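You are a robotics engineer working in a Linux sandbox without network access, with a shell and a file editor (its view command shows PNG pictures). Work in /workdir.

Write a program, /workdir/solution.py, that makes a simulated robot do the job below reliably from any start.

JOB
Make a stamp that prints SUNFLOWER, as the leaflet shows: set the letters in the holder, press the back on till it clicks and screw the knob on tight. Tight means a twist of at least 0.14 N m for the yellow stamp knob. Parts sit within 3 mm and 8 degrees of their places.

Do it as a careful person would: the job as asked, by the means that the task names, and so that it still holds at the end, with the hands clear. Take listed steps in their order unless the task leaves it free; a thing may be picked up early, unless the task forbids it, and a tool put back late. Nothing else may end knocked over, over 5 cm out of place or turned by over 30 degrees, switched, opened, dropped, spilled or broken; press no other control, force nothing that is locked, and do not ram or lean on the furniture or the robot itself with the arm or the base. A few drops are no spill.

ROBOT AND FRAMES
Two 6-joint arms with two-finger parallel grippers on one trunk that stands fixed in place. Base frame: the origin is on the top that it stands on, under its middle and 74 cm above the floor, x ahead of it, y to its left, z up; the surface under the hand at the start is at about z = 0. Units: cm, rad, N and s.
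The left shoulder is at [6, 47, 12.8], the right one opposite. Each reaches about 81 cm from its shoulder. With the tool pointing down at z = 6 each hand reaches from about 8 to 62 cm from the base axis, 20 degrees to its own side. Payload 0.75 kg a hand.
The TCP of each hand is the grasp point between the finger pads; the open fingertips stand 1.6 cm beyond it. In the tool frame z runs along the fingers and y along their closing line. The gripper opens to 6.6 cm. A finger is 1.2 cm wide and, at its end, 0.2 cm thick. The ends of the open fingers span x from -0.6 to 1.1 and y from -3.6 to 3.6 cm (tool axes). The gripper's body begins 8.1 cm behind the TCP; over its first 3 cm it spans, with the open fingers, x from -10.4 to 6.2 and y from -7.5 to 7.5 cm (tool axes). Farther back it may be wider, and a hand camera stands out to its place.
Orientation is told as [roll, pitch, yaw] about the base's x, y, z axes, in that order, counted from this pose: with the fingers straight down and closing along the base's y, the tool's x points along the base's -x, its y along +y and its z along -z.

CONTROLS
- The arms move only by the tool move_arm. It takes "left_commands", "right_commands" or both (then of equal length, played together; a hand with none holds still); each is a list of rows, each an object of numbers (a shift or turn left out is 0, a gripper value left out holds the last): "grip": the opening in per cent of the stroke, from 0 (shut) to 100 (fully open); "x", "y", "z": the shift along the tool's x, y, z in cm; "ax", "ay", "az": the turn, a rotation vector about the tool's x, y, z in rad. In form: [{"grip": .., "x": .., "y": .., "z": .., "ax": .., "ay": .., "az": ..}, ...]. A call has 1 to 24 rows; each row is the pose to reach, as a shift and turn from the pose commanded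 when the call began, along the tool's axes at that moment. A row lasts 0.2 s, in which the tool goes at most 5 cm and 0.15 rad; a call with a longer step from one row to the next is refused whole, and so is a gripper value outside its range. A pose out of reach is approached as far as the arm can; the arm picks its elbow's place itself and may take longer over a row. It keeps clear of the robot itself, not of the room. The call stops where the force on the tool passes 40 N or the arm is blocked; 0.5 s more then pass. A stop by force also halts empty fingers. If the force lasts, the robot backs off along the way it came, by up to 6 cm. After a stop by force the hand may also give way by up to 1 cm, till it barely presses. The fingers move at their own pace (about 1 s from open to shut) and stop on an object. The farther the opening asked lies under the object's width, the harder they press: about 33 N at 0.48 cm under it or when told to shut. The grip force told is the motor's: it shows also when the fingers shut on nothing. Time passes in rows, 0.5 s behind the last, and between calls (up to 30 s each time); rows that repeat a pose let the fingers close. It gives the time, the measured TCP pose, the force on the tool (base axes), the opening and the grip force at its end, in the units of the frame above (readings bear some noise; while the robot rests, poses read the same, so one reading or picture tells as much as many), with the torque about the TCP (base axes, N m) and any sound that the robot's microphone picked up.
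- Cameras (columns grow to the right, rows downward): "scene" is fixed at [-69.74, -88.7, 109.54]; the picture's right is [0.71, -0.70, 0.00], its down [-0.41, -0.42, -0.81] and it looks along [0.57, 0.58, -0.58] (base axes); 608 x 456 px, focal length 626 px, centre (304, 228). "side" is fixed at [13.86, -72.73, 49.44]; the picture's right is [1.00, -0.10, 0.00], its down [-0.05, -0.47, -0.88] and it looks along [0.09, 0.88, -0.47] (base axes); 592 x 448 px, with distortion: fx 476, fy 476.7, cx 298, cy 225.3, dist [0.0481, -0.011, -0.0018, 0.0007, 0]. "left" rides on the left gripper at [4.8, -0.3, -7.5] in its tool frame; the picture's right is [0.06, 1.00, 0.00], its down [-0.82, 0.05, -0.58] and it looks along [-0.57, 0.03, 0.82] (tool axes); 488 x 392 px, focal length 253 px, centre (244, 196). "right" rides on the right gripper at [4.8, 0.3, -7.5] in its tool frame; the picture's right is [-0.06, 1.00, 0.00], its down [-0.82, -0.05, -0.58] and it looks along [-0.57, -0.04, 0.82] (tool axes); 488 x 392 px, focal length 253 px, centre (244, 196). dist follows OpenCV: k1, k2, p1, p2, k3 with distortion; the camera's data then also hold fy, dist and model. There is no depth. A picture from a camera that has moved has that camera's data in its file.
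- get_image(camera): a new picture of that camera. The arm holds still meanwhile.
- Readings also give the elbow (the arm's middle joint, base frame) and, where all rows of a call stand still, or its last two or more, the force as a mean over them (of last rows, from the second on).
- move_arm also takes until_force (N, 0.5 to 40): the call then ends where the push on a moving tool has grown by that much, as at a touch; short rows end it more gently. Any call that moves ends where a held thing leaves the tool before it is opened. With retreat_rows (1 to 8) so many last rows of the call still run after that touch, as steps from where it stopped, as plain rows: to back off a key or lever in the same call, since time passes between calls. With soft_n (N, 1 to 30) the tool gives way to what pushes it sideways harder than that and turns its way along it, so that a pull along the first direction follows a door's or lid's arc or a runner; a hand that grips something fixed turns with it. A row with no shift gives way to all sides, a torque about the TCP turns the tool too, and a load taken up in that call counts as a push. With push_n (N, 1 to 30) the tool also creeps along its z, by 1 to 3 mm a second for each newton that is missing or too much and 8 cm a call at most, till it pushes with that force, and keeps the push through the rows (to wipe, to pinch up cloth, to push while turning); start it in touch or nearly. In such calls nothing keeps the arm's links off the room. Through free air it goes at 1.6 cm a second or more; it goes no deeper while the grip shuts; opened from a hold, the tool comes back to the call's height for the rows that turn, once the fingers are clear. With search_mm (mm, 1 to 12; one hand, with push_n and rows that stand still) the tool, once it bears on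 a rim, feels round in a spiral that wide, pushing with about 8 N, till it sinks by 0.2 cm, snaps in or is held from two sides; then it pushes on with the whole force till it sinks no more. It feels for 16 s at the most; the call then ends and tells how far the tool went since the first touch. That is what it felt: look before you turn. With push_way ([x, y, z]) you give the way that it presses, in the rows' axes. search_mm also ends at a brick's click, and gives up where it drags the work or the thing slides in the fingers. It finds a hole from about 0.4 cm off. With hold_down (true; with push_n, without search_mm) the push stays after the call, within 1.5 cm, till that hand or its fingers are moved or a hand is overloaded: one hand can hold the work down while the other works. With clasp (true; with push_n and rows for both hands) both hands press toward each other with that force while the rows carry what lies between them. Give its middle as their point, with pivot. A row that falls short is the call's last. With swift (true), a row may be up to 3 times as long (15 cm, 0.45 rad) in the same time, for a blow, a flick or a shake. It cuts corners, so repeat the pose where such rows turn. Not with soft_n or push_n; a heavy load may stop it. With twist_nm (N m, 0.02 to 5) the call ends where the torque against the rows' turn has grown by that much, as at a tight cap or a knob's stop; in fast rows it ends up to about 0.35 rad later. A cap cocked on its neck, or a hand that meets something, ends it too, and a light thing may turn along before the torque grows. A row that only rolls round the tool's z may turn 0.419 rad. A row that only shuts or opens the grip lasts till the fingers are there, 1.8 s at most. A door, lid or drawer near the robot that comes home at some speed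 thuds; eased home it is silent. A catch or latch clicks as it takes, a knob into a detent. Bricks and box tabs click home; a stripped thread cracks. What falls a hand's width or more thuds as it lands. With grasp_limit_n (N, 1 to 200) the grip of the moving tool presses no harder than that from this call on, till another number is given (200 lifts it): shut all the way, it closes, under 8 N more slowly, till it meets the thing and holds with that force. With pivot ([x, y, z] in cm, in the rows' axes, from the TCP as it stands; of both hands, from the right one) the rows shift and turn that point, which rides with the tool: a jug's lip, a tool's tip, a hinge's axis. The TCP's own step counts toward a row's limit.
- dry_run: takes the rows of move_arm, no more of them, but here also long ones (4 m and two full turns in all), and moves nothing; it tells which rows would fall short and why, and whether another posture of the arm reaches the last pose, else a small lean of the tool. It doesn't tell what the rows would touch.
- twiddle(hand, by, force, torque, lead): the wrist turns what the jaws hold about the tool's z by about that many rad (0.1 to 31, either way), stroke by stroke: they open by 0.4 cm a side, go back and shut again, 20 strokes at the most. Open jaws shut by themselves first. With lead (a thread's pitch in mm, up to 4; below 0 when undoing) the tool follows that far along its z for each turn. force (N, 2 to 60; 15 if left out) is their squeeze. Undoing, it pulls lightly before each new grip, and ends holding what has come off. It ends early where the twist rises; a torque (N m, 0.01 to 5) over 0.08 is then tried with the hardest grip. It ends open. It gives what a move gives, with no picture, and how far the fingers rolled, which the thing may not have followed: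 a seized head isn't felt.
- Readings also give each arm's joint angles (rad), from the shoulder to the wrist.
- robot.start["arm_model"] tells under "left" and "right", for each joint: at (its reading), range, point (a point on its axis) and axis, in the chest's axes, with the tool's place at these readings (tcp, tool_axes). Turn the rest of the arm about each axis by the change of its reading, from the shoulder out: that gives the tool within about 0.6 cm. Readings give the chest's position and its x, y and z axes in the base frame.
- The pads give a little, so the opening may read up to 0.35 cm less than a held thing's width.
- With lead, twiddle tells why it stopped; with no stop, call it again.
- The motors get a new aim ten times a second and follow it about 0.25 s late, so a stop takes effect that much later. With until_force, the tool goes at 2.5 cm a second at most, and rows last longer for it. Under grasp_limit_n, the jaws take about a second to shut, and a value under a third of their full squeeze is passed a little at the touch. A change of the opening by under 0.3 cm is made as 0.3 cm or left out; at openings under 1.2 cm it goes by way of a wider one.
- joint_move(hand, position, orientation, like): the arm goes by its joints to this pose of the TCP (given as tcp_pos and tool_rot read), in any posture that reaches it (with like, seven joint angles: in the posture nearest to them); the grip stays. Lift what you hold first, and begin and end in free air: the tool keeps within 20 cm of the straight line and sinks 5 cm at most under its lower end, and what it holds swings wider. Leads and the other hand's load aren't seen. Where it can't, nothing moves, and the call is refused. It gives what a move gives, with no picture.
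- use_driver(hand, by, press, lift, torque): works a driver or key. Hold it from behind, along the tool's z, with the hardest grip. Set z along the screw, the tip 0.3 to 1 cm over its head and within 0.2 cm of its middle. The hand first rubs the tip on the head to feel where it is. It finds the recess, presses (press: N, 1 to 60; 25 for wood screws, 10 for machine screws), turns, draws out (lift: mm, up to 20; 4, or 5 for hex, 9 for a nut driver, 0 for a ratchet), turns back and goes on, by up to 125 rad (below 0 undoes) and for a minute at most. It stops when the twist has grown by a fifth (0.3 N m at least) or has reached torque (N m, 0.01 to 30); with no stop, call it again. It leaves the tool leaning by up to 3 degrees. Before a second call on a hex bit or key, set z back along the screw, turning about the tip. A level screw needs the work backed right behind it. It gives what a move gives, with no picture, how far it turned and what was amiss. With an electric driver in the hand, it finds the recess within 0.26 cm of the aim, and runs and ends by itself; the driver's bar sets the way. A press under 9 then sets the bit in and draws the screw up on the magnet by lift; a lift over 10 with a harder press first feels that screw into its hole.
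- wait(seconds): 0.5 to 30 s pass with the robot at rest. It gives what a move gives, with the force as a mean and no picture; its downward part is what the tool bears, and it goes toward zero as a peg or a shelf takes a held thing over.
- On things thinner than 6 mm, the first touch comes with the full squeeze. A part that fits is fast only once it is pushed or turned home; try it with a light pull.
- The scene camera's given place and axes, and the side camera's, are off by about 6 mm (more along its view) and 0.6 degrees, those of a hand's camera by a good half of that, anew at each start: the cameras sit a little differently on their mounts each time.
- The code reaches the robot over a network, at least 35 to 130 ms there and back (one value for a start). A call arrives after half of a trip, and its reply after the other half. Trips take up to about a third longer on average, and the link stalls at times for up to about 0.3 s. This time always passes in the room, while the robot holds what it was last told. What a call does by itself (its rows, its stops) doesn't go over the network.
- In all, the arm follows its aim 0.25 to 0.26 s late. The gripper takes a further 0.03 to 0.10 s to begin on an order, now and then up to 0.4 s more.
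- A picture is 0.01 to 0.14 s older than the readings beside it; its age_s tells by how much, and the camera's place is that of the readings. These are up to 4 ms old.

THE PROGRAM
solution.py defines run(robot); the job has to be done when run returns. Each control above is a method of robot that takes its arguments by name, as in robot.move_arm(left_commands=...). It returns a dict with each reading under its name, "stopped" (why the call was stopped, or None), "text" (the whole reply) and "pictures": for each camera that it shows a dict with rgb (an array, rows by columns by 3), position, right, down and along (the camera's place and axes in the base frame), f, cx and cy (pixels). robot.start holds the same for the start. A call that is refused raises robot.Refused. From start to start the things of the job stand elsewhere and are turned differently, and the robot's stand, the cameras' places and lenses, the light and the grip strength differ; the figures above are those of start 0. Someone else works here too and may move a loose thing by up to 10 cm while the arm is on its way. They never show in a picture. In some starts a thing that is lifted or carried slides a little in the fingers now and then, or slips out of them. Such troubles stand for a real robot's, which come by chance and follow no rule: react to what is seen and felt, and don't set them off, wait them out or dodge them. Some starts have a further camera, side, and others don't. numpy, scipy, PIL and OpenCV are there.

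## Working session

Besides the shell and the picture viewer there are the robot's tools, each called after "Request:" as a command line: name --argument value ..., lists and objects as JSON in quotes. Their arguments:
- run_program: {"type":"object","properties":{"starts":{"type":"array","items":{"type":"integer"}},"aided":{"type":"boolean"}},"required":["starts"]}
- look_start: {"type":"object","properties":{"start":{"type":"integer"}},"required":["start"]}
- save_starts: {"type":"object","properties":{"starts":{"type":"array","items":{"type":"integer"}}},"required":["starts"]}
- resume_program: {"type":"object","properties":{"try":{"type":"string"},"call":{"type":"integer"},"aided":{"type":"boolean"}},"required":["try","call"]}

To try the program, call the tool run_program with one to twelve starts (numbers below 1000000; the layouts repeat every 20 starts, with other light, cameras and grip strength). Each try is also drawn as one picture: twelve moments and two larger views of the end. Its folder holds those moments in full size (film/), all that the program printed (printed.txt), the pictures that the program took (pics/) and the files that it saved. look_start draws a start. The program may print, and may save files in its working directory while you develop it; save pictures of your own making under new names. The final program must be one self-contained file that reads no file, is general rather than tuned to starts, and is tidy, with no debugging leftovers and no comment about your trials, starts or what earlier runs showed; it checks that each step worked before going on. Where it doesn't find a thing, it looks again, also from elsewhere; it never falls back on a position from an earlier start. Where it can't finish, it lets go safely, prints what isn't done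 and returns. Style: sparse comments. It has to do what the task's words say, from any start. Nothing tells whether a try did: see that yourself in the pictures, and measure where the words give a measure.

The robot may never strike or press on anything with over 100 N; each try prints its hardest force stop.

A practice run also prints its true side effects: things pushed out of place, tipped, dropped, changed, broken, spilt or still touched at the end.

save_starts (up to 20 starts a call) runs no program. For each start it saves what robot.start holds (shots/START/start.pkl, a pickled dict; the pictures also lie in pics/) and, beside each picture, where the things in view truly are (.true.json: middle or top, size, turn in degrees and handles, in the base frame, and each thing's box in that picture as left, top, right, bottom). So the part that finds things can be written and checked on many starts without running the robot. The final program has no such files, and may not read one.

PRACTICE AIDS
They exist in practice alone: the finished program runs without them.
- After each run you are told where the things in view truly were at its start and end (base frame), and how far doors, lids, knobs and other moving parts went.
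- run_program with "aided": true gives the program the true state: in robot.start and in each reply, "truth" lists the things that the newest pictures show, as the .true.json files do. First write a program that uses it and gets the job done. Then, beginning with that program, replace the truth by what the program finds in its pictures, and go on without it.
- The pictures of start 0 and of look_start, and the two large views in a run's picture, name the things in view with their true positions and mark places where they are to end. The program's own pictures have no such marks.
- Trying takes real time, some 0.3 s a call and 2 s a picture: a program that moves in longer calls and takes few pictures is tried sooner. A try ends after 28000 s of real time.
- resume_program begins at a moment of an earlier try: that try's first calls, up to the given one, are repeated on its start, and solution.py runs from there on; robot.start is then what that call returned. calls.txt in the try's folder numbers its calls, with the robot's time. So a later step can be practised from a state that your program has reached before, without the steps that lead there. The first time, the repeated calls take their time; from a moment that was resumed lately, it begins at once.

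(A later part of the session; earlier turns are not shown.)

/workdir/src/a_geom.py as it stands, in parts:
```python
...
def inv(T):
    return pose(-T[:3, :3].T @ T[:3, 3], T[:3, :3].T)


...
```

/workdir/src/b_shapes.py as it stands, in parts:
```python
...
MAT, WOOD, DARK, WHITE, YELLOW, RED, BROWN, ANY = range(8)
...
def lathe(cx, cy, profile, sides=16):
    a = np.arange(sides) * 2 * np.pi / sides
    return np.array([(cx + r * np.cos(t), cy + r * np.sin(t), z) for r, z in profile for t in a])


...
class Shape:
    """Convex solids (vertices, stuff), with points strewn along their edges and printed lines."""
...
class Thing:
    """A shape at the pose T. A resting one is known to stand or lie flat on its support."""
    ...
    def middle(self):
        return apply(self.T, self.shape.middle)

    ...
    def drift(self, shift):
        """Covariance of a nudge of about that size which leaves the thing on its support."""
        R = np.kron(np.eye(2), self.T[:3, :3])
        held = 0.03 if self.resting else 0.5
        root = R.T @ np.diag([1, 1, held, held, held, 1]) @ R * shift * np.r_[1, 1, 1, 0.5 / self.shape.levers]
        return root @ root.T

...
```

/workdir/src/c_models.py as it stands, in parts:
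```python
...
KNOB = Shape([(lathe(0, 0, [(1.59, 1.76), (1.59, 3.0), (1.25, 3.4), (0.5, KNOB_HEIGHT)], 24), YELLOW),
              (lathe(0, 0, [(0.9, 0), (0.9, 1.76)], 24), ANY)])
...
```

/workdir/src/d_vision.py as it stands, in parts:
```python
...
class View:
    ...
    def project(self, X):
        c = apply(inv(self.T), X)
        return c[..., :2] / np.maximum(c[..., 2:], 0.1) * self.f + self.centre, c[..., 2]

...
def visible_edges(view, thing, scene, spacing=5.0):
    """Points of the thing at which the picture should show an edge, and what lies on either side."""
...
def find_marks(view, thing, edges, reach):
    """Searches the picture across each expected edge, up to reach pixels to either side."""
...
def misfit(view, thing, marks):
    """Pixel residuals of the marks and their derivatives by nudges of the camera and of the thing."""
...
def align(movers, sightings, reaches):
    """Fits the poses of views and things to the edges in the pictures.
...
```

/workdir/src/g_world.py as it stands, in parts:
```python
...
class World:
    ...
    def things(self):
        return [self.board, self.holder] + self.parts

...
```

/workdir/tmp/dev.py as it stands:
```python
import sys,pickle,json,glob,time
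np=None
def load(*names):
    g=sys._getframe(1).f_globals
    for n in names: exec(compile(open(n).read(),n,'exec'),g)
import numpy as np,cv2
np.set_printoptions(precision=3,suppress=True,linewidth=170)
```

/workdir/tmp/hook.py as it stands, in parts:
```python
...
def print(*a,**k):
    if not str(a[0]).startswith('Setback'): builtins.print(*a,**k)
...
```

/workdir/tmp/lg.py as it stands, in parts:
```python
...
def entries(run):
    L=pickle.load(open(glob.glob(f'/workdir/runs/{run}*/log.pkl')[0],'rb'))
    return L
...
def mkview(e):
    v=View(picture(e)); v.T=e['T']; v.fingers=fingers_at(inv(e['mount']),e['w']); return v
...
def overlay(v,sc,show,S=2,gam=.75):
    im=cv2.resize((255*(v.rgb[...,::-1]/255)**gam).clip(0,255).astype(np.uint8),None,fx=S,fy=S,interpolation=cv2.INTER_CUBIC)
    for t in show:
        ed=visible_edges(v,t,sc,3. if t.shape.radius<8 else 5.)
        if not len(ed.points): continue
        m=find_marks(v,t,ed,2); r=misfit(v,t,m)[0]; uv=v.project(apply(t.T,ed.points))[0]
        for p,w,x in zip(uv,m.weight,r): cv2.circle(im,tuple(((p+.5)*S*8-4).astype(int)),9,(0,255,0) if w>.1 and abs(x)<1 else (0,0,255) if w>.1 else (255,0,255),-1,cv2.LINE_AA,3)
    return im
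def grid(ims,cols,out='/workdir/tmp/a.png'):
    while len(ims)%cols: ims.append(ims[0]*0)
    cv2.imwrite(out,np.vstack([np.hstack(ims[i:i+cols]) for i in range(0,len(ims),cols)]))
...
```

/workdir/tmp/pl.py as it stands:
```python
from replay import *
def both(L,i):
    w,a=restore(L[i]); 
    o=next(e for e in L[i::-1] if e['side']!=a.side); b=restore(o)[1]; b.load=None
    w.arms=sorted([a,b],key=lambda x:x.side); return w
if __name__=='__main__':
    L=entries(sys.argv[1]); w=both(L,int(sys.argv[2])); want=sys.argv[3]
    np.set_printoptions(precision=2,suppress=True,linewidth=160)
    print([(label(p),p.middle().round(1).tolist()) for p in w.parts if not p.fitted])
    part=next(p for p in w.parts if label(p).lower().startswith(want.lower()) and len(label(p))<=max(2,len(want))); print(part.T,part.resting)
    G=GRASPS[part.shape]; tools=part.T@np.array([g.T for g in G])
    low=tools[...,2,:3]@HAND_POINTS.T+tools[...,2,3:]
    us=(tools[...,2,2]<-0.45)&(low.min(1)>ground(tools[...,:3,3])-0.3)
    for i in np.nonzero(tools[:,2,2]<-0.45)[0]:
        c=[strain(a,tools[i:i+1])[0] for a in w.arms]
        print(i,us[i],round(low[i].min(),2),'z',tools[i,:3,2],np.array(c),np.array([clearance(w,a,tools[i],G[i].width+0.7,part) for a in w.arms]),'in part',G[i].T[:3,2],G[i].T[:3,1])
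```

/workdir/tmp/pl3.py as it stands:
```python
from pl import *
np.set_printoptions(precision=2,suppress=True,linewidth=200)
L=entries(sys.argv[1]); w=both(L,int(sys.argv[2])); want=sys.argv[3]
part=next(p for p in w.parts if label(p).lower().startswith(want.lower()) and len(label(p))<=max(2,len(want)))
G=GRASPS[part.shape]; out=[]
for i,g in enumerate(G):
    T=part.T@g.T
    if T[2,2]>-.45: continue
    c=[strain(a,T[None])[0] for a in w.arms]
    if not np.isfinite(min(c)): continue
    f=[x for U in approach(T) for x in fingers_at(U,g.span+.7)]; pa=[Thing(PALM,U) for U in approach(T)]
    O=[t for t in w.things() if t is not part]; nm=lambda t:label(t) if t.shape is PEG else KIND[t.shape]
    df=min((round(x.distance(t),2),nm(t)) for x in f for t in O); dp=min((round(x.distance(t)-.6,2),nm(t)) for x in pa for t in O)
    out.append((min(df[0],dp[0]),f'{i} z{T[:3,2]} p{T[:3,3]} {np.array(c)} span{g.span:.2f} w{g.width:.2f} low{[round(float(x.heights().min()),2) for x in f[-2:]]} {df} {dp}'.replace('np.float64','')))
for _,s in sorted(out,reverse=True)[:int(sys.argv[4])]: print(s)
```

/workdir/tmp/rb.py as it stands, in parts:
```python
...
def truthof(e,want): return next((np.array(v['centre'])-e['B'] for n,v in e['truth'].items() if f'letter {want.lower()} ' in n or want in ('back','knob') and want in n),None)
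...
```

```bash
cd /workdir; cat > tmp/sl.sh <<'EOF'
#!/bin/bash
# run fromtime totime : log without peg entries
awk -v a=$2 -v b=$3 '$1>=a && $1<=b' /workdir/runs/$1/log.txt | sed -E 's/ (LOST )?\+?[A-Za-z]\??~?:-?[0-9.]+\/[a-z][0-9]+//g; s/ mv \[[^]]*\]//' | grep -v ">> scan" | cut -c1-${4:-150}
EOF
chmod +x tmp/sl.sh; tmp/sl.sh 027_start75 135 200; echo; tmp/sl.sh 027_start81 60 155; echo; tmp/sl.sh 027_start84 228 300;  tmp/sl.sh 027_start84 300 700 | grep "knob\|SETB" | head -8; cd tmp; python lg.py 027_start75 1.0 3 19 20 21
```

```text
 141.2 c85 DROP knob [-7.51, 0.03, 8.9]
 141.2 c85 SETBACK DROP knob ['swing', 'follow', 'order', 'order']
 142.4 c87 look 23 r 1.0s 0.90/318 h138 knob*:0.70/4
 142.4 c87 >> put_down
 160.9 c91 look 24 r 2.2s 0.81/502 h4 knob*:0.56/4
 165.7 c92    !! stopped in row 9 (right hand): the held thing left the tool; the commanded pose is now the measured one
 165.7 c92 SETBACK stopped in row 9 (right hand): the held thing left the tool; the commanded pose is now the measured one ['line', 'follow', 'order',
 172.0 c97 look 25 r 1.0s 0.80/584 h13
 172.0 c97 >> screw_knob
 175.9 c99 look 26 r 2.2s 0.77/534 h7
 181.3 c101 look 27 r 1.1s 0.87/700 h1
 189.2 c104 look 28 l 0.8s 0.94/700 h0
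 193.0 c106 look 29 l 1.1s 0.82/746 h2

  64.1 c31 DROP back [-0.97, 5.44, 9.49]
  64.1 c31 SETBACK DROP back ['swing', 'follow', 'order', 'order']
  70.5 c36 look 9 l 3.3s 0.73/336 h176
  70.5 c36 >> press_back
  77.5 c38 look 10 l 2.6s 0.79/627 h3
  88.5 c41 look 11 r 2.8s 0.87/682 h108
  98.8 c44 look 12 l 1.4s 0.81/686 h70 +back~:0.00/13
  98.8 c44 >> inspect back
 104.4 c46 look 13 l 2.8s 0.74/449 h0 LOST back:0.33/13
 110.4 c48 look 14 l 1.6s 0.86/701 h73 +back~:0.00/7
 110.4 c48 PLAN back [-1.06, 10.97, 2.73] up1.00 left pitch -10.56 cost 0 final 0.0s
 119.6 c52 look 15 l 2.8s 0.74/540 h76 knob:1.00/1 +back~:0.00/2 LOST back:0.76/7
 119.6 c52 SETBACK it is not where it was seen ['fetch', 'g', 'pick', 'recheck']
 119.6 c52 >> press_back
 119.6 c52 >> inspect back
 151.0 c54 look 16 l 1.9s 0.78/564 h125 knob:1.00/1 back~:0.70/1
 151.0 c54 SETBACK no way was found to grip and place it ['make', 'g', 'press_back', 'fetch']
 151.0 c54 >> press_back
 151.0 c54 >> inspect back

 228.2 c115 look 33 l 0.9s 0.76/296 h119 knob~*:0.66/1
 230.6 c116 DROP knob [5.8, 2.92, 6.49]
 230.6 c116 SETBACK DROP knob ['line', 'follow', 'order', 'order']
 239.7 c121 look 34 l 1.2s 0.81/592 h131
 239.7 c121 >> screw_knob
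 242.9 c123 look 35 l 0.8s 0.87/700 h196
 246.2 c125 look 36 l 0.5s 0.80/545 h75 +knob:0.00/11
 246.2 c125 >> start_knob
 246.2 c125 PLAN knob [8.42, 5.07, 2.64] up1.00 left pitch 0.0 cost 0.0 final 0.0s
 252.8 c128 look 37 l 0.6s 0.87/386 h0 +knob~:0.00/3 LOST knob:0.22/11
 252.8 c128 SETBACK it is not where it was seen ['fetch', 'g', 'pick', 'recheck']
 252.8 c128 >> screw_knob
 252.8 c128 >> start_knob
 252.8 c128 PLAN knob [7.54, 4.48, 2.57] up0.52 left pitch 11.59 cost 0.0 ('stop', [11.0, 6.4, 0.9], np.float64(1.0)) 2.7s
 260.7 c131 look 38 l 0.4s 0.89/421 h0 knob~:0.73/4
 264.9 c133 look 39 l 0.4s 0.86/345 h0 knob~:0.66/4
 272.0 c139 look 40 l 0.4s 0.88/361 h0 knob~*:0.36/4
 272.0 c139    picked 3.04 [-0.7, -0.0, -1.3, -3.1, 1.4, -3.1]
 272.0 c139 >> put_down
 277.7 c141 look 41 l 0.4s 0.69/320 h0 knob~*:0.60/3
 280.8 c143 look 42 l 0.4s 0.75/248 h0 knob~*:0.74/2
 286.9 c147 look 43 l 0.9s 0.72/326 h0 LOST knob:0.27/18
 293.5 c149 look 44 l 1.0s 0.83/612 h139
 297.9 c151 look 45 l 0.9s 0.85/787 h88
 426.4 c195 look 59 l 0.7s 0.84/593 h57 +knob~:0.00/1
 426.4 c195 PLAN knob [12.73, 5.86, 2.48] up0.45 left pitch -26.58 cost 0.0 ('stop', [0.8, 6.6, 2.5], np.float64(0.0)) 3.3s
 439.6 c199 look 60 l 0.4s 0.81/248 h0 knob~:0.58/0
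 443.0 c201 look 61 l 0.5s 0.76/177 h0 knob~:0.78/0
 449.6 c207 look 62 l 0.3s 0.84/264 h0 knob~*:0.59/1
 451.9 c209 look 63 l 0.7s 0.78/403 h111 knob~*:0.61/1
 455.4 c211 look 64 l 0.9s 0.72/387 h39 knob~*:0.61/0
 461.7 c215 look 65 l 0.9s 0.76/436 h102 knob:0.54/0
```

View /workdir/tmp/a.png

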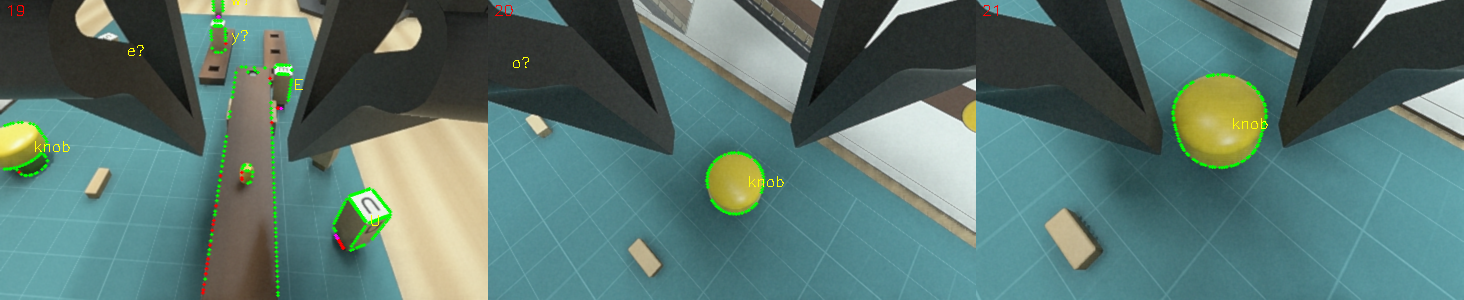

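```bash
cd /workdir/tmp; python pl3.py 027_start81 16 back 5; cat > cr.py <<'EOF'
# RUN:want:idx : crop round the truth, raw and with the logged overlay
from rb import *
ims=[]
for spec in sys.argv[1:]:
    run,want,i=spec.split(':'); e=entries(run)[int(i)]; v=mkview(e); sc=things(e); c=truthof(e,want); uv=v.project(c)[0]
    im=np.pad(overlay(v,sc,[t for t in sc[2:] if norm(t.middle()-c)<3],3),((200,200),(200,200),(0,0))); x,y=(uv*3).astype(int).clip(0,[1464,1176])+200
    im=im[y-150:y+150,x-160:x+160][::-1,::-1].copy(); cv2.putText(im,spec[4:],(5,15),0,.5,(0,0,255),1); ims.append(im)
grid(ims,5)
EOF
python cr.py 027_start84:knob:{37,38,43,44,45,59,60,62,65,66}
```

```text
112 z[ 0.87 -0.01 -0.49] p[-2.41 14.2   3.21] [6.31  inf] span1.79 w1.22 low[3.46, 1.12] ((-0.49), 'E') ((-0.86), 'board')
106 z[ 0.87 -0.01 -0.49] p[-2.44 13.6   3.18] [6.32  inf] span1.79 w1.22 low[1.13, 3.47] ((-0.47), 'E') ((-0.89), 'board')
104 z[ 0.83 -0.27 -0.49] p[-2.42 14.02  3.24] [6.2 inf] span1.84 w1.22 low[1.12, 3.5] ((-0.54), 'board') ((-0.89), 'board')
111 z[ 0.85  0.25 -0.46] p[-2.72  7.79  2.88] [8.55  inf] span1.84 w1.22 low[3.11, 0.45] ((-1.0), 'board') ((-0.98), 'board')
107 z[ 0.87 -0.01 -0.49] p[-2.72  7.62  2.84] [7.71  inf] span1.79 w1.22 low[0.79, 3.13] ((-1.03), 'board') ((-0.99), 'board')
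```

View /workdir/tmp/a.png

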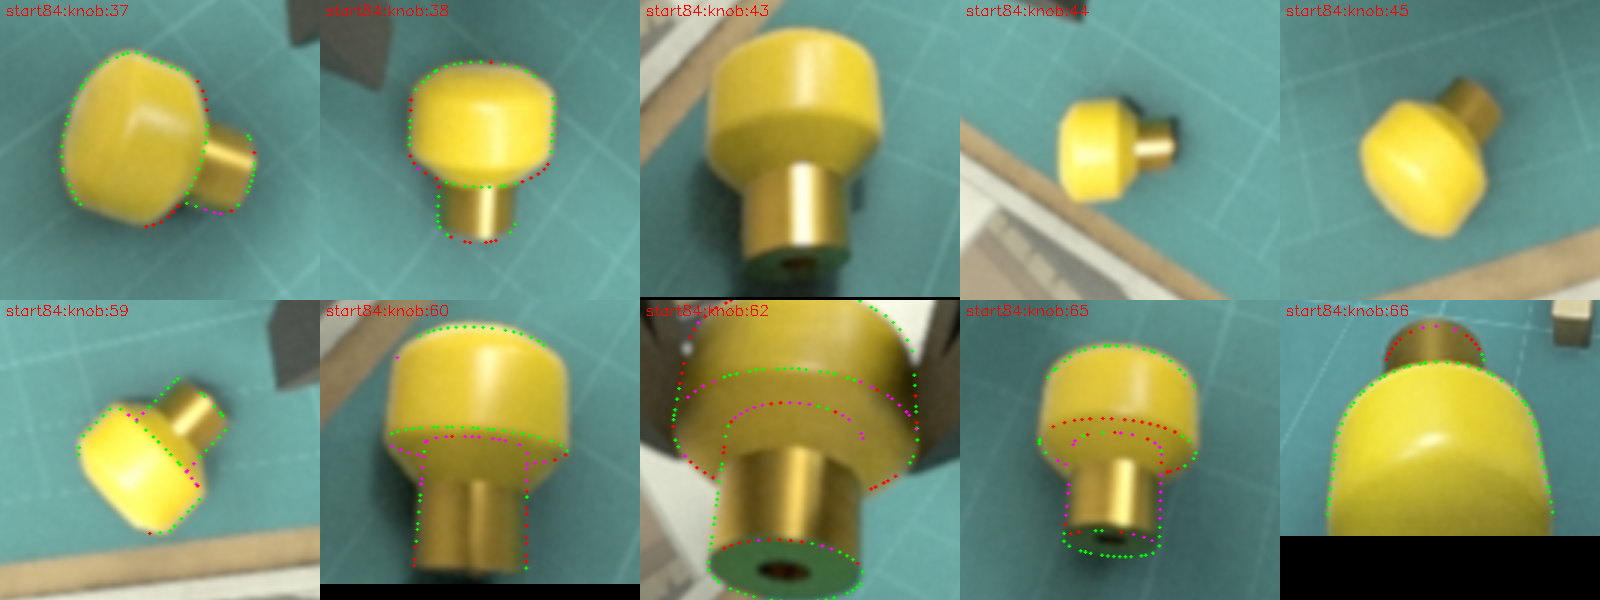

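```bash
cd /workdir/tmp; cat > kf.py <<'EOF'
from rb import *
from scipy.optimize import minimize
L=entries('027_start84'); data=[]
def mk(p):
    rs,z0,z1,R,z2,r3,z3,r4=p
    return Shape([(lathe(0,0,[(rs,z0),(R,z1),(R,z2),(r3,z3),(r4,3.5)],24),YELLOW),(lathe(0,0,[(rs,0),(rs,z0)],24),ANY)])
for i in (38,39,59,60,61,63,64,65,66,67):
    e=L[i]; v=mkview(e); sc=things(e); k=[t for t in sc if t.shape is KNOB]
    if k: data.append([v,k[0].T,[t for t in sc if t is not k[0]]])
def f(p,keep=False):
    S=mk(p); tot=[]
    for d in data:
        v,T,sc=d; t=Thing(S,T,False); align([(t,T,np.linalg.inv(t.drift(.8)))],[(v,t,sc)],(5,3,2) if keep else (3,2))
        if keep: d[1]=t.T
        m=find_marks(v,t,visible_edges(v,t,sc,3.),2); r=misfit(v,t,m)[0]; tot.append(np.mean(np.exp(-r**2/1.5)*(m.weight>.1)))
    if keep: print(np.round(p,2),np.round(tot,2),[round(float(d[1][2,2]),2) for d in data])
    return -np.mean(tot)
p=np.array([.88,1.15,1.8,1.59,3.0,1.25,3.4,.5]); best=f(p,True)
for step in(.08,.05,.03):
    for j in range(8):
        for s in(-1,1):
            q=p.copy(); q[j]+=s*step*(.4 if j in(0,3) else 1); c=f(q)
            if c<best: p,best=q,c
    best=f(p,True)
EOF
time python kf.py
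```

```text
[0.88 1.15 1.8  1.59 3.   1.25 3.4  0.5 ] [0.93 0.79 0.97 0.77 0.77 0.64 0.65 0.74 0.98 0.92] [0.45, 0.47, 0.45, 0.37, 0.37, -0.0, 0.01, -0.06, -0.07, -0.08]
[0.91 1.07 1.8  1.59 3.   1.25 3.4  0.42] [0.9  0.71 0.9  0.72 0.77 0.81 0.83 0.78 0.99 0.94] [0.36, 0.39, 0.41, 0.3, 0.33, -0.03, -0.01, -0.1, -0.05, -0.1]
[0.91 1.12 1.75 1.59 3.05 1.25 3.4  0.37] [0.91 0.81 0.95 0.77 0.85 0.71 0.76 0.84 0.98 0.94] [0.43, 0.45, 0.41, 0.35, 0.35, -0.03, -0.01, -0.08, -0.07, -0.08]
[0.9  1.12 1.72 1.59 3.05 1.25 3.4  0.34] [0.94 0.89 0.95 0.82 0.78 0.72 0.77 0.82 0.98 0.93] [0.41, 0.42, 0.39, 0.33, 0.33, -0.04, -0.02, -0.1, -0.09, -0.09]
real	0m11.394s
user	0m11.373s
sys	0m0.192s
```

```bash
cd /workdir; wc -l src/*; cat mk.sh; cat src/c_models.py
```

```text
   139 src/a_geom.py
   130 src/b_shapes.py
   130 src/c_models.py
   250 src/d_vision.py
   228 src/e_arm.py
   253 src/f_find.py
   278 src/g_world.py
   227 src/h_plan.py
   441 src/i_job.py
  2076 total
#!/bin/bash
cd /workdir; python tmp/build.py src/[a-i]_*.py "$@" && python -c "import ast;ast.parse(open('solution.py').read())" && wc -l solution.py


# ------------------------------------------------------------------ models
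# All places are in the board's frame: origin on the table under its middle, axes like the robot's.

WORD, HALF_TURN_ALIKE = 'SUNFLOWER', 'SNO'
SURE = 4.0
MAT_TOP = 0.89
BOARD_SIZE = (32.0, 72.0)
HOLDER_HOME = pose((-7.5, 0, 0))
SLOT_Y = [1.75 * (4 - i) for i in range(len(WORD))]
SLOT_WIDTH, RIM_Z, POST_Z, PIN_Z, PIN_Y = 1.56, 3.51, 5.52, 6.53, 9.2
PEG_WIDTH, PEG_LENGTH, NECK_LENGTH = 1.49, 4.3, 0.91
BACK_WIDTH, BACK_THICKNESS, STUD_TOP, KNOB_HEIGHT, KNOB_WIDTH = 2.56, 1.2, 2.1, 3.5, 3.18
STUD_FOOT = POST_Z + BACK_THICKNESS
ON_ITS_STUD = 141 * DEG
RACKS = list(itertools.product((-10, -3), (-21.5, 21.5)))
RACK_HOLES, RACK_Z, REST_Z, SEATED_Z, LEDGE_Z = (-4.5, 0, 4.5), 2.0, 1.68, 1.2, 2.05


def arc(x, y, rx, ry, start, end):
    return [(x + rx * np.cos(a), y + ry * np.sin(a)) for a in np.linspace(start, end, 16) * DEG]


GLYPHS = {
    'S': [arc(0, 0.52, 0.8, 0.52, 15, 265) + arc(0, -0.52, 0.87, 0.53, 85, -170)],
    'U': [[(-0.82, 1.05)] + arc(0, -0.3, 0.82, 0.75, 180, 360) + [(0.82, 1.05)]],
    'N': [[(-0.82, -1.05), (-0.82, 1.05), (-0.7, 1.05), (0.7, -1.05), (0.82, -1.05), (0.82, 1.05)]],
    'F': [[(-0.6, -1.05), (-0.6, 1), (0.85, 1)], [(-0.6, -0.1), (0.8, -0.1)]],
    'L': [[(-0.6, 1.05), (-0.6, -1), (0.85, -1)]],
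    'O': [arc(0, 0, 1, 1.05, 0, 180) + arc(0, 0, 1, 1.05, 180, 360)],
    'W': [[(-1.38, 1.05), (-0.75, -1.05), (0, 1), (0.75, -1.05), (1.38, 1.05)]],
    'E': [[(0.8, 1), (-0.72, 1), (-0.72, -1), (0.85, -1)], [(-0.72, 0), (0.7, 0)]],
    'R': [[(-0.85, -1.05), (-0.85, 1)] + arc(0.2, 0.44, 0.62, 0.56, 90, -90) + [(-0.85, -0.12)],
          [(0.2, -0.15), (0.88, -1.05)]],
    'A': [[(-0.92, -1.05), (-0.08, 1.03), (0.08, 1.03), (0.92, -1.05)], [(-0.6, -0.42), (0.6, -0.42)]],
    'D': [[(-0.82, -1), (-0.82, 1)] + arc(0, 0, 0.92, 1, 90, -90) + [(-0.82, -1)]],
    'Y': [[(-0.82, 1.05), (0, -0.15), (0.82, 1.05)], [(0, -0.15), (0, -1.05)]],
}


def comb(x, y, width, length, holes, hole, z, stuff):
    """A bar along y with square holes through it."""
    solids = [(corners((x + s * hole / 2, x + s * width / 2), (y - length / 2, y + length / 2), z), stuff)
              for s in (-1, 1)]
    ys = [-length / 2] + [h + s * hole / 2 for h in sorted(holes) for s in (-1, 1)] + [length / 2]
    return solids + [(corners((x - hole / 2, x + hole / 2), (y + a, y + b), z), stuff)
                     for a, b in zip(ys[::2], ys[1::2])]


def make_board():
    solids = [(block(0, 0, 400, 400, -1, 0), WOOD), (block(0, 0, *BOARD_SIZE, 0, MAT_TOP - 0.1), WOOD),
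              (block(0, 0, *BOARD_SIZE, MAT_TOP - 0.1, MAT_TOP), MAT)]
    for x, y in RACKS:
        solids += comb(x, y, 2.8, 12.6, RACK_HOLES, 1.26, (MAT_TOP, RACK_Z), BROWN)
    solids += [(block(3, y, 0.8, 2, MAT_TOP, REST_Z), WOOD) for y in (-2.5, 10.5)]
    for s in (-1, 1):
        solids.append((corners((-9.6, -5.4), (s * 10.06, s * 11), (MAT_TOP, 2.68)), WOOD))
        solids += [(corners(x, (s * 8.2, s * 10.06), (MAT_TOP, 2.68)), WOOD) for x in ((-9.6, -8.86), (-6.14, -5.4))]
    grid = ([((x, -34, 0.9), (x, 34, 0.9)) for x in range(-14, 15, 2)]
            + [((-14, y, 0.9), (14, y, 0.9)) for y in range(-34, 35, 2)])
    return Shape(solids, grid, step=0.12)


def make_holder():
    solids = comb(0, 0, 2.6, 16.86, SLOT_Y, SLOT_WIDTH, (1.72, RIM_Z), DARK)
    for s in (-1, 1):
        solids.append((corners((-1.3, 1.3), (s * 8.43, s * 10), (1.72, POST_Z)), DARK))
        solids.append((lathe(0, s * PIN_Y, [(0.33, POST_Z), (0.33, PIN_Z - 0.2), (0.15, PIN_Z)], 12), ANY))
    return Shape(solids)


def make_finger(s):
    """A finger in the tool's frame when the grip is shut; s is its side."""
    blade = np.array([(0.79, 0, 1.6), (0.79, 0.2, 1.6), (-0.18, 0, 1.58), (-0.18, 0.2, 1.58),
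                      (1.92, 0.6, -4.0), (1.92, 2.64, -4.0), (-2.62, 0.68, -5.1), (-2.62, 2.9, -5.1)])
    root = corners((-3, 2.3), (0.6, 3.3), (-4.25, -8.1))
    return Shape([(blade * [1, s, 1], DARK), (root * [1, s, 1], ANY)])


def finger_outline(s):
    lines = (((0.85, 0.32, 1.32), (1.81, 2.4, -3.44)), ((-0.3, 0.03, 1.25), (-2.38, 0.61, -4.43)),
             ((0.6, 0, 1.596), (0.0, 0, 1.584)))
    return [np.array(line) * [1, s, 1] for line in lines]


BOARD, HOLDER = make_board(), make_holder()
FITTINGS = Shape(BOARD.solids[3:], step=1)
PEG = Shape([(block(0, 0, PEG_WIDTH, PEG_WIDTH, NECK_LENGTH, PEG_LENGTH - 0.01), WOOD),
             (block(0, 0, PEG_WIDTH, PEG_WIDTH, PEG_LENGTH - 0.01, PEG_LENGTH), WHITE),
             (block(0, 0, 1.1, 1.1, 0.21, NECK_LENGTH), WOOD), (block(0, 0, 1.08, 1.08, 0, 0.21), RED)])
BACK = Shape(comb(0, 0, BACK_WIDTH, 19.98, (-PIN_Y, PIN_Y), 0.76, (0, BACK_THICKNESS), BROWN)
             + [(lathe(0, 0, [(0.25, BACK_THICKNESS), (0.25, STUD_TOP - 0.2), (0.19, STUD_TOP)], 12), YELLOW)])
KNOB = Shape([(lathe(0, 0, [(1.59, 1.76), (1.59, 3.0), (1.25, 3.4), (0.5, KNOB_HEIGHT)], 24), YELLOW),
              (lathe(0, 0, [(0.9, 0), (0.9, 1.76)], 24), ANY)])
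STAMP = Shape(HOLDER.solids + [(v + POST_Z * EZ, stuff) for v, stuff in BACK.solids]
              + [(block(0, 0, PEG_WIDTH, 2 * SLOT_Y[0] + PEG_WIDTH, RIM_Z, POST_Z), WOOD)])
FINGERS = {s: make_finger(s) for s in (-1, 1)}
PALM = Shape([(corners(*box), DARK) for box in (
    ((-2.6, 2.6), (-7.5, 7.5), (-11.5, -8.1)), ((2.6, 6.2), (-1.5, 1.5), (-10, -6.8)),
    ((-11, -2.6), (-2.6, 2.6), (-14, -8.3)), ((-3.5, 3.5), (-3.5, 3.5), (-24, -11.5)))], step=1.5)
LEAFLET = Shape([(np.vstack([corners((17.1, 37), (-21.5, 21.5), [0]), corners([32.4], (-21.5, 21.5), [27])]), ANY)], step=9)
TRUNK = Shape([(lathe(0, 0, [(5.6, 0), (5.6, 5.5), (4, 11)]), ANY),
               (np.vstack([lathe(-1.3, 0, [(2.2, 10)]), lathe(-17, 0, [(2.2, 60)])]), ANY)], step=9)
SHOULDER = Shape([(lathe(0, 0, [(10, -12.8), (10, 5)]), ANY)], step=9)


def fingers_at(tool, width):
    return [Thing(shape, tool @ pose((0, s * width / 2, 0))) for s, shape in FINGERS.items()]


def ground(p):
    return MAT_TOP * (abs(p[..., :2]) < np.array(BOARD_SIZE) / 2).all(-1)


SEATS = {PEG: np.r_[[(x, y + dy, RACK_Z - NECK_LENGTH) for x, y in RACKS for dy in RACK_HOLES],
                    apply(HOLDER_HOME, corners([0], SLOT_Y, (SEATED_Z, LEDGE_Z)))],
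         KNOB: apply(HOLDER_HOME, [(0, 0, STUD_FOOT + 0.35)])}
RIBS = np.linspace(-9.9, 9.9, 22)
SKINS = {PEG: np.r_[corners((-0.68, 0.68), (-0.68, 0.68), np.linspace(NECK_LENGTH, PEG_LENGTH, 8)),
                    block(0, 0, 1, 1, 0, 0.45)],
         KNOB: KNOB.vertices[::2],
         BACK: np.r_[corners(RIBS, (-1.2, -0.4, 0.4, 1.2), (0, BACK_THICKNESS))[:, [1, 0, 2]], [STUD_TOP * EZ]]}


def stands(middles, levels, seats):
    """Whether parts with these middles and lowest levels stand on free ground or in one of the seats."""
    seated = (norm(middles[:, None, :2] - seats[:, :2], axis=2) < 0.7) & (abs(levels[:, None] - seats[:, 2]) < 0.01)
    beside = (abs(middles - HOLDER_HOME[:3, 3])[:, :2] > (1.7, 10.4)).any(1)
    return seated.any(1) | beside & (abs(levels - ground(middles)) < 0.01)
```

```bash
cd /workdir; cat src/i_job.py
```

```text
# ----------------------------------------------------------------- the job

SLOT_DEPTH = RIM_Z - NECK_LENGTH - SEATED_Z
ROLL_END = 2.8
TIGHT = 0.33
KNOB_HOLD = inv(tool_at(2.9 * EZ, 0))


class Job:
    def __init__(self, robot):
        self.world = World(robot)
        self.tight = False

    # Moving and looking

    def travel(self, arm, T, grip=None):
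        for other in self.world.arms:
            if other is not arm:
                self.park(other)
        self.swing(arm, T, grip)

    def swing(self, arm, T, grip=None):
        if not arm.synced:
            arm.sync()
        goal = arm.joints(T)
        path = route(self.world, arm, goal)
        if path is None:
            path = route(self.world, arm, arm.joints(self.world.base @ tool_at((34, 28 * arm.sign, 24), 0)))
            if path is not None:
                arm.swing(path)
                path = route(self.world, arm, goal)
        if path is None:
            raise Setback('no clear way for the arm')
        arm.swing(path, grip)

    def park(self, arm):
        T = self.world.base @ tool_at((34, 50 * arm.sign, 26), 0)
        if norm(arm.tool()[:3, 3] - T[:3, 3]) > 6:
            self.swing(arm, T)

    def above(self, arm, T):
        """T, raised till the hand and its load are over everything."""
        T = T if arm.load else approach(T)[0]
        return raised(T, max(self.world.ceiling() - self.lowest(arm, T), 0))

    def lowest(self, arm, T):
        points = HAND_POINTS if not arm.load else np.r_[HAND_POINTS, apply(arm.grip, arm.load.shape.vertices)]
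        return apply(T, points)[:, 2].min()

    def rise(self, arm):
        T = arm.tool()
        if self.lowest(arm, T) < self.world.ceiling() - 0.2:
            arm.line(*[] if arm.load else approach(T)[:-1], self.above(arm, T))

    def view(self, points, normals, weights, near, least):
        """Takes the most telling picture of the points, unless it would gain less than least."""
        for gain, arm, T in itertools.islice(viewpoints(self.world, points, normals, weights, near), 1):
            if gain >= least:
                self.travel(arm, T, STROKE)
                self.world.look(arm)
                return True
        return False

    def scan(self, least):
        world = self.world
        return self.view(world.cells, EZ, world.unseen + 1e-6, 34, least)

    def inspect(self, part):
        part.inspections += 1
        points = apply(part.T, [part.shape.middle, (0, 0, part.shape.vertices[:, 2].max())])
        self.view(points, np.array([EZ, part.T[:3, 2]]), np.array([1.0, 2.0]), 20, 0)

    def find(self, shape, letter=None):
        """The part, seen well enough to go for it. Looks closer, then farther afield, till it is."""
        world = self.world
        for _ in range(30):
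            parts = [p for p in world.parts if p.shape is shape and not p.fitted]
            if letter:
                parts = sorted((p for p in parts if p.lead(letter) > -SURE), key=lambda p: -p.lead(letter))
            for part in parts:
                plain = part.resting and part.T[2, 2] > 0.9
                known = not letter or part.reads(letter) or not plain and part.lead(letter) > SURE
                if known and (plain or part.nearest < 22):
                    return part
            unclear = [p for p in parts if p.inspections < 3]
            hints = sorted((h for h in world.hints if h[1] is shape), key=lambda h: -h[0])
            if unclear:
                self.inspect(unclear[0])
            elif self.scan(8):
                continue
            elif hints:
                point = hints[0][2]
                if all(norm(p.middle() - point) > 2 for p in world.parts):
                    self.view(point[None], EZ, np.ones(1), 20, 0)
                world.hints = [h for h in world.hints if norm(h[2] - point) > 3]
            elif not self.scan(2):
                world.unseen += 0.6
                for part in world.parts:
                    part.inspections = 0
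        raise Setback('it was not found')

    # Picking up and putting down

    def pick(self, arm, part, grasp, letter):
        world = self.world

        def recheck(planned):
            world.look(arm)
            change = gap(planned, part.T @ grasp.T)
            if part not in world.parts or norm(change[:3]) > 1.5 or norm(change[3:]) > 0.3:
                raise Setback('it is not where it was seen')
            if letter and part.lead(letter) < SURE:
                raise Setback('from close by the peg reads otherwise')
            if self.knob_height(part) is not None:
                raise Setback('it is on the stud already')
            return part.T @ grasp.T

        T = part.T @ grasp.T
        opening = grasp.span + next((more for more in (1.4, 1.0)
                                     if clearance(world, arm, T, grasp.span + more, part) > 0.25), 0.7)
        arm.synced = False
        self.travel(arm, self.above(arm, T), opening)
        T = recheck(T)
        if clearance(world, arm, T, opening, part) < 0.03:
            raise Setback('there is no room for the fingers')
        astray = norm((arm.tool() - self.above(arm, T))[:2, 3]) > 0.25
        arm.line(*[self.above(arm, T)] * int(astray), *approach(raised(T, 0.1)), step=1)
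        T = recheck(T)
        if norm((arm.tool() - T)[:3, 3]) > 0.7:
            world.lose(part)
            raise Setback('the fingers did not get round it')
        arm.settle(T, 0.08, 0.12, 3)
        arm.shut()
        if not grasp.width - 0.45 < arm.width < grasp.span + 0.15:
            arm.open(opening)
            world.lose(part)
            raise Setback('the grip missed it')
        arm.load, arm.grip = part, centred(inv(arm.tool()) @ part.T, part.shape)
        self.rise(arm)
        self.watch(arm)

    def watch(self, arm):
        """Looks at the load and what lies under it."""
        view = self.world.look(arm)
        if arm.width < 0.8:
            raise Setback('it slipped out')
        return view

    def release(self, arm, T, slide=0):
        arm.open(min(arm.width + 0.9, STROKE))
        arm.load.expect(T, slide)
        arm.load = None
        self.rise(arm)
        self.world.look(arm)

    def letting_go(self, arm, T):
        """The tool's pose for putting the load down at T, and the room around the hand there."""
        tool, opening = T @ inv(arm.grip), arm.width + 0.9
        tool = raised(tool, max(MAT_TOP + 0.1 - min(f.heights().min() for f in fingers_at(tool, opening)), 0))
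        return tool, clearance(self.world, arm, tool, opening, arm.load)

    def put_down(self, arm, T):
        self.travel(arm, self.above(arm, T @ inv(arm.grip)))
        self.watch(arm)
        tool, free = self.letting_go(arm, T)
        if room(self.world, arm.load, T) < 0.8 or free < 0:
            raise Setback('the place to put it down is not free')
        arm.line(raised(tool, 0.6), step=1.2)
        self.watch(arm)
        arm.line(raised(self.letting_go(arm, T)[0], -0.08), step=0.25, hold=1)
        self.release(arm, T)

    def recover(self):
        """Leaves both hands empty and clear of the table, and looks for what has fallen."""
        world = self.world
        for arm in world.arms:
            part = arm.load
            if part:
                arm.shut()
                part.T = arm.tool() @ arm.grip
                if arm.width < 0.8:
                    world.lose(part)
                    arm.load, world.fallen = None, part.shape
                elif self.knob_height(part, 2) is not None:
                    self.release(arm, part.T, 0.5)
            self.rise(arm)
            if arm.load:
                self.watch(arm)
                self.put_down(arm, self.nearest_stop(arm))
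            elif part:
                self.view(corners((-3, 0, 3), (-3, 0, 3), [3]) + part.middle() * (1, 1, 0), EZ, np.ones(9), 22, 0)

    def nearest_stop(self, arm):
        """A place for the load: a proper one if the hand can get there, else one for it as it is held."""
        part, here = arm.load, arm.tool()
        for ways in (stances(part), [pose(R=part.T[:3, :3])]):
            stops = np.array(stopovers(self.world, part, ways, here[:2, 3]))
            tools = stops @ inv(arm.grip)
            cost = strain(arm, tools) + norm(tools[:, :3, 3] - here[:3, 3], axis=1) / 10 + 3 * (stops[:, 2, 2] < 0.9)
            for i in np.argsort(cost)[:np.isfinite(cost).sum()]:
                tool, free = self.letting_go(arm, stops[i])
                if free > 0.05 and tool[2, 3] - tools[i, 2, 3] < 1:
                    return stops[i]
        raise Setback('there is no place to put it down')

    def fetch(self, shape, letter, targets):
        """Gets the part into a hand that can fit it, by stopovers if need be. Returns the arm and the target."""
        for _ in range(5):
            part = self.find(shape, letter)
            leg = plan(self.world, part, [self.world.holder.T @ T for T in targets])
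            if not leg:
                self.inspect(part)
                raise Setback('no way was found to grip and place it')
            arm, grasp, stop, index = leg
            self.pick(arm, part, grasp, letter)
            if stop is None:
                return arm, targets[index]
            self.put_down(arm, stop)
        raise Setback('it cannot be brought within reach')

    # Fitting

    def lower(self, arm, target, height, across):
        """Brings the load to that height over its target (a function of nothing) and squarely above it."""
        def tool():
            return raised(target(), height) @ inv(arm.grip)

        astray = norm((arm.tool() - tool())[:2, 3]) > 0.15
        arm.line(*[raised(tool(), arm.tool()[2, 3] - tool()[2, 3])] * int(astray), tool(), step=0.8)
        self.watch(arm)
        if not arm.grip_seen or abs(self.height(arm, target) - height - 0.3) > 1:
            raise Setback('it has shifted in the fingers')
        arm.settle(tool(), across, 0.15)

    def height(self, arm, target):
        return (arm.tool() @ arm.grip - target())[2, 3]

    def hover(self, arm, target):
        self.travel(arm, self.above(arm, target() @ inv(arm.grip)))
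        view = self.watch(arm)
        if self.world.contrast(view, self.world.holder) < -0.3:
            raise Setback('the holder is not in its place')
        if clearance(self.world, arm, raised(target(), 0.4) @ inv(arm.grip), arm.width + 0.7, arm.load) < 0:
            raise Setback('there is no room for the fingers')

    def feel_in(self, arm, target, rim, depth):
        """Dips the load past the height of a rim, at points on a spiral till it goes in. Returns whether it did."""
        first = self.world.rng.uniform(0, 2 * np.pi)
        for k in range(8):
            radius, angle = 0.05 * np.sqrt(k), first + GOLDEN_ANGLE * k
            T = pose((radius * np.cos(angle), radius * np.sin(angle), rim)) @ target() @ inv(arm.grip)
            arm.line(raised(T, 0.3), step=0.35)
            arm.settle(raised(T, 0.3), 0.05, 0.2)
            arm.line(raised(T, -depth), step=0.25, hold=1)
            if self.height(arm, target) < rim - depth / 2:
                return True
        return False

    def target(self, place):
        return lambda: self.world.holder.T @ place

    def rests_at(self, part, place):
        miss = gap(self.world.holder.T @ place, part.T)
        return part in self.world.parts and norm(miss[:2]) < 0.3 and abs(miss[2]) < 0.3 and norm(miss[3:]) < 8 * DEG

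    def unset_slots(self):
        taken = [p.T[1, 3] for p in self.world.parts if p.fitted]
        return [slot for slot, y in enumerate(SLOT_Y) if all(abs(y - other) > 0.5 for other in taken)]

    def set_letter(self, slot):
        letter = WORD[slot]
        places = [flat(0, SLOT_Y[slot], SEATED_Z, yaw) for yaw in (0, np.pi)[:1 + (letter in HALF_TURN_ALIKE)]]
        arm, place = self.fetch(PEG, letter, places)
        peg = arm.load
        if not peg.reads(letter):
            raise Setback('it is not sure which way round the peg is')
        self.insert_peg(arm, self.target(place))
        if not (self.rests_at(peg, place) and peg.reads(letter)):
            raise Setback('it is not down in its slot')
        peg.expect(self.world.holder.T @ place)
        peg.fitted = True

    def insert_peg(self, arm, target):
        self.hover(arm, target)
        self.lower(arm, target, PEG_LENGTH + 0.3, 0.15)
        for _ in range(3):
            self.lower(arm, target, SLOT_DEPTH + 1.2, 0.08)
            if self.feel_in(arm, target, SLOT_DEPTH, 0.55):
                arm.line(raised(target(), 0.3) @ inv(arm.grip), step=0.3)
                return self.release(arm, target(), 0.25)
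        raise Setback('it does not go in')

    def press_back(self):
        world = self.world
        arm, place = self.fetch(BACK, None, [flat(0, 0, POST_Z, yaw) for yaw in (0, np.pi)])
        target, arm.clicked = self.target(place), False
        self.hover(arm, target)
        if self.unset_slots():
            raise Setback('a letter has left its slot')
        try:
            for _ in range(3):
                self.lower(arm, target, PIN_Z - POST_Z + 0.35, 0.1)
                if self.feel_in(arm, target, PIN_Z - POST_Z, 0.9):
                    self.press(arm)
                if arm.clicked:
                    return
            raise Setback('it does not click home')
        finally:
            if arm.clicked:
                world.holder.shape = STAMP
                world.parts = [p for p in world.parts if not p.fitted and p is not arm.load]
                self.release(arm, target())

    def press(self, arm):
        for force in (8, 14, 19, 23, 27, 30, 32):
            if not arm.clicked:
                arm.bear(force)
        arm.bear(10)
        arm.bear(0)

    def knob_height(self, part, most=1.2):
        """How far a knob on the stud still stands above the back; None for anything else."""
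        D = inv(self.world.holder.T) @ part.T
        height = D[2, 3] - STUD_FOOT
        on_stud = norm(D[:2, 3]) < 0.45 and D[2, 2] > 0.97 and -0.5 < height < most
        return np.clip(height, 0, 0.75) if on_stud and part.shape is KNOB and part in self.world.parts else None

    def wound_back(self, arm, hold):
        """The knob's place on the back at which the wrist has its whole stroke before it."""
        tool = self.world.holder.T @ pose(STUD_FOOT * EZ) @ inv(hold)
        return flat(0, 0, STUD_FOOT, arm.solve(tool[None])[0][0, 5] + ROLL_END)

    def start_knob(self):
        arm, _ = self.fetch(KNOB, None, [flat(0, 0, STUD_FOOT, yaw) for yaw in TWELFTHS])
        knob, target = arm.load, self.target(self.wound_back(arm, arm.grip))
        self.hover(arm, target)
        self.lower(arm, target, STUD_TOP - BACK_THICKNESS + 0.35, 0.04)
        for height in np.arange(0.75, 0.1, -0.15):
            arm.line(raised(target(), height) @ inv(arm.grip), hold=1)
            if self.height(arm, target) > height + 0.15:
                break
        try:
            self.stroke(arm)
        finally:
            self.release(arm, raised(target(), 0.55), 0.2)
        return knob

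    def screw_knob(self):
        world = self.world
        knob = self.find(KNOB)
        if self.knob_height(knob) is None:
            knob = self.start_knob()
        arm = min(world.arms, key=lambda a: norm(a.tool()[:3, 3] - knob.middle()))
        target = self.target(self.wound_back(arm, KNOB_HOLD))

        def tool():
            height = self.knob_height(knob)
            if height is None:
                raise Setback('it is not on the stud')
            knob.expect(raised(target(), height), 0.15)
            return knob.T @ inv(KNOB_HOLD)

        self.travel(arm, self.above(arm, tool()), KNOB_WIDTH + 1.2)
        world.look(arm)
        arm.line(self.above(arm, tool()), tool(), step=0.8)
        stiff = False
        for _ in range(14):
            world.look(arm)
            arm.settle(tool(), 0.08, 0.2)
            try:
                if stiff and self.tighten(arm):
                    break
                stiff = self.stroke(arm)
            finally:
                arm.open(KNOB_WIDTH + 1.2)
            arm.settle(raised(arm.tool(), (tool() - arm.tool())[2, 3]), 0.3, 0.3, 2)
            arm.roll(-ROLL_END - arm.q[5])
        else:
            raise Setback('it does not get tight')
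        self.rise(arm)
        world.look(arm)
        height = self.knob_height(knob)
        if height is None or height > 0.35:
            raise Setback('it has not come down on the back')
        self.tight = True

    def stroke(self, arm):
        """Turns the knob with a light grip. Returns whether it became stiff."""
        arm.shut(15)
        return bool(arm.roll(ROLL_END - arm.q[5], 0.08, 0.25, twist_nm=0.09))

    def tighten(self, arm):
        arm.shut()
        for _ in range(40):
            arm.roll(0.015 if arm.wrench()[5] > 0.1 else 0.04)
            if arm.wrench()[5] > TIGHT:
                return True
        return False

    # The whole job

    def open_steps(self):
        """What can be done next, by what is lacking till it is."""
        if self.world.holder.shape is STAMP:
            return {} if self.tight else {'the knob is not tight': self.screw_knob}
        letters = {f'the letter {WORD[slot]} is not set': functools.partial(self.set_letter, slot)
                   for slot in self.unset_slots()}
        return letters or {'the back is not on': self.press_back}

    def make(self):
        failures = Counter()
        while steps := self.open_steps():
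            lack = min(steps, key=lambda step: failures[step] // 3)
            if failures[lack] >= 12:
                print('Not done:', ', '.join(steps) + '; the steps after that were left out.')
                return
            try:
                self.recover()
                steps[lack]()
            except Setback as why:
                print(f'Setback while {lack}: {why}')
                failures[lack] += 1

    def withdraw(self):
        for _ in range(4):
            with contextlib.suppress(Setback):
                self.recover()
                for arm in self.world.arms:
                    self.park(arm)
                return
        print('Not done: the hands could not be drawn back.')


def run(robot):
    job = Job(robot)
    try:
        job.make()
    finally:
        job.withdraw()
```

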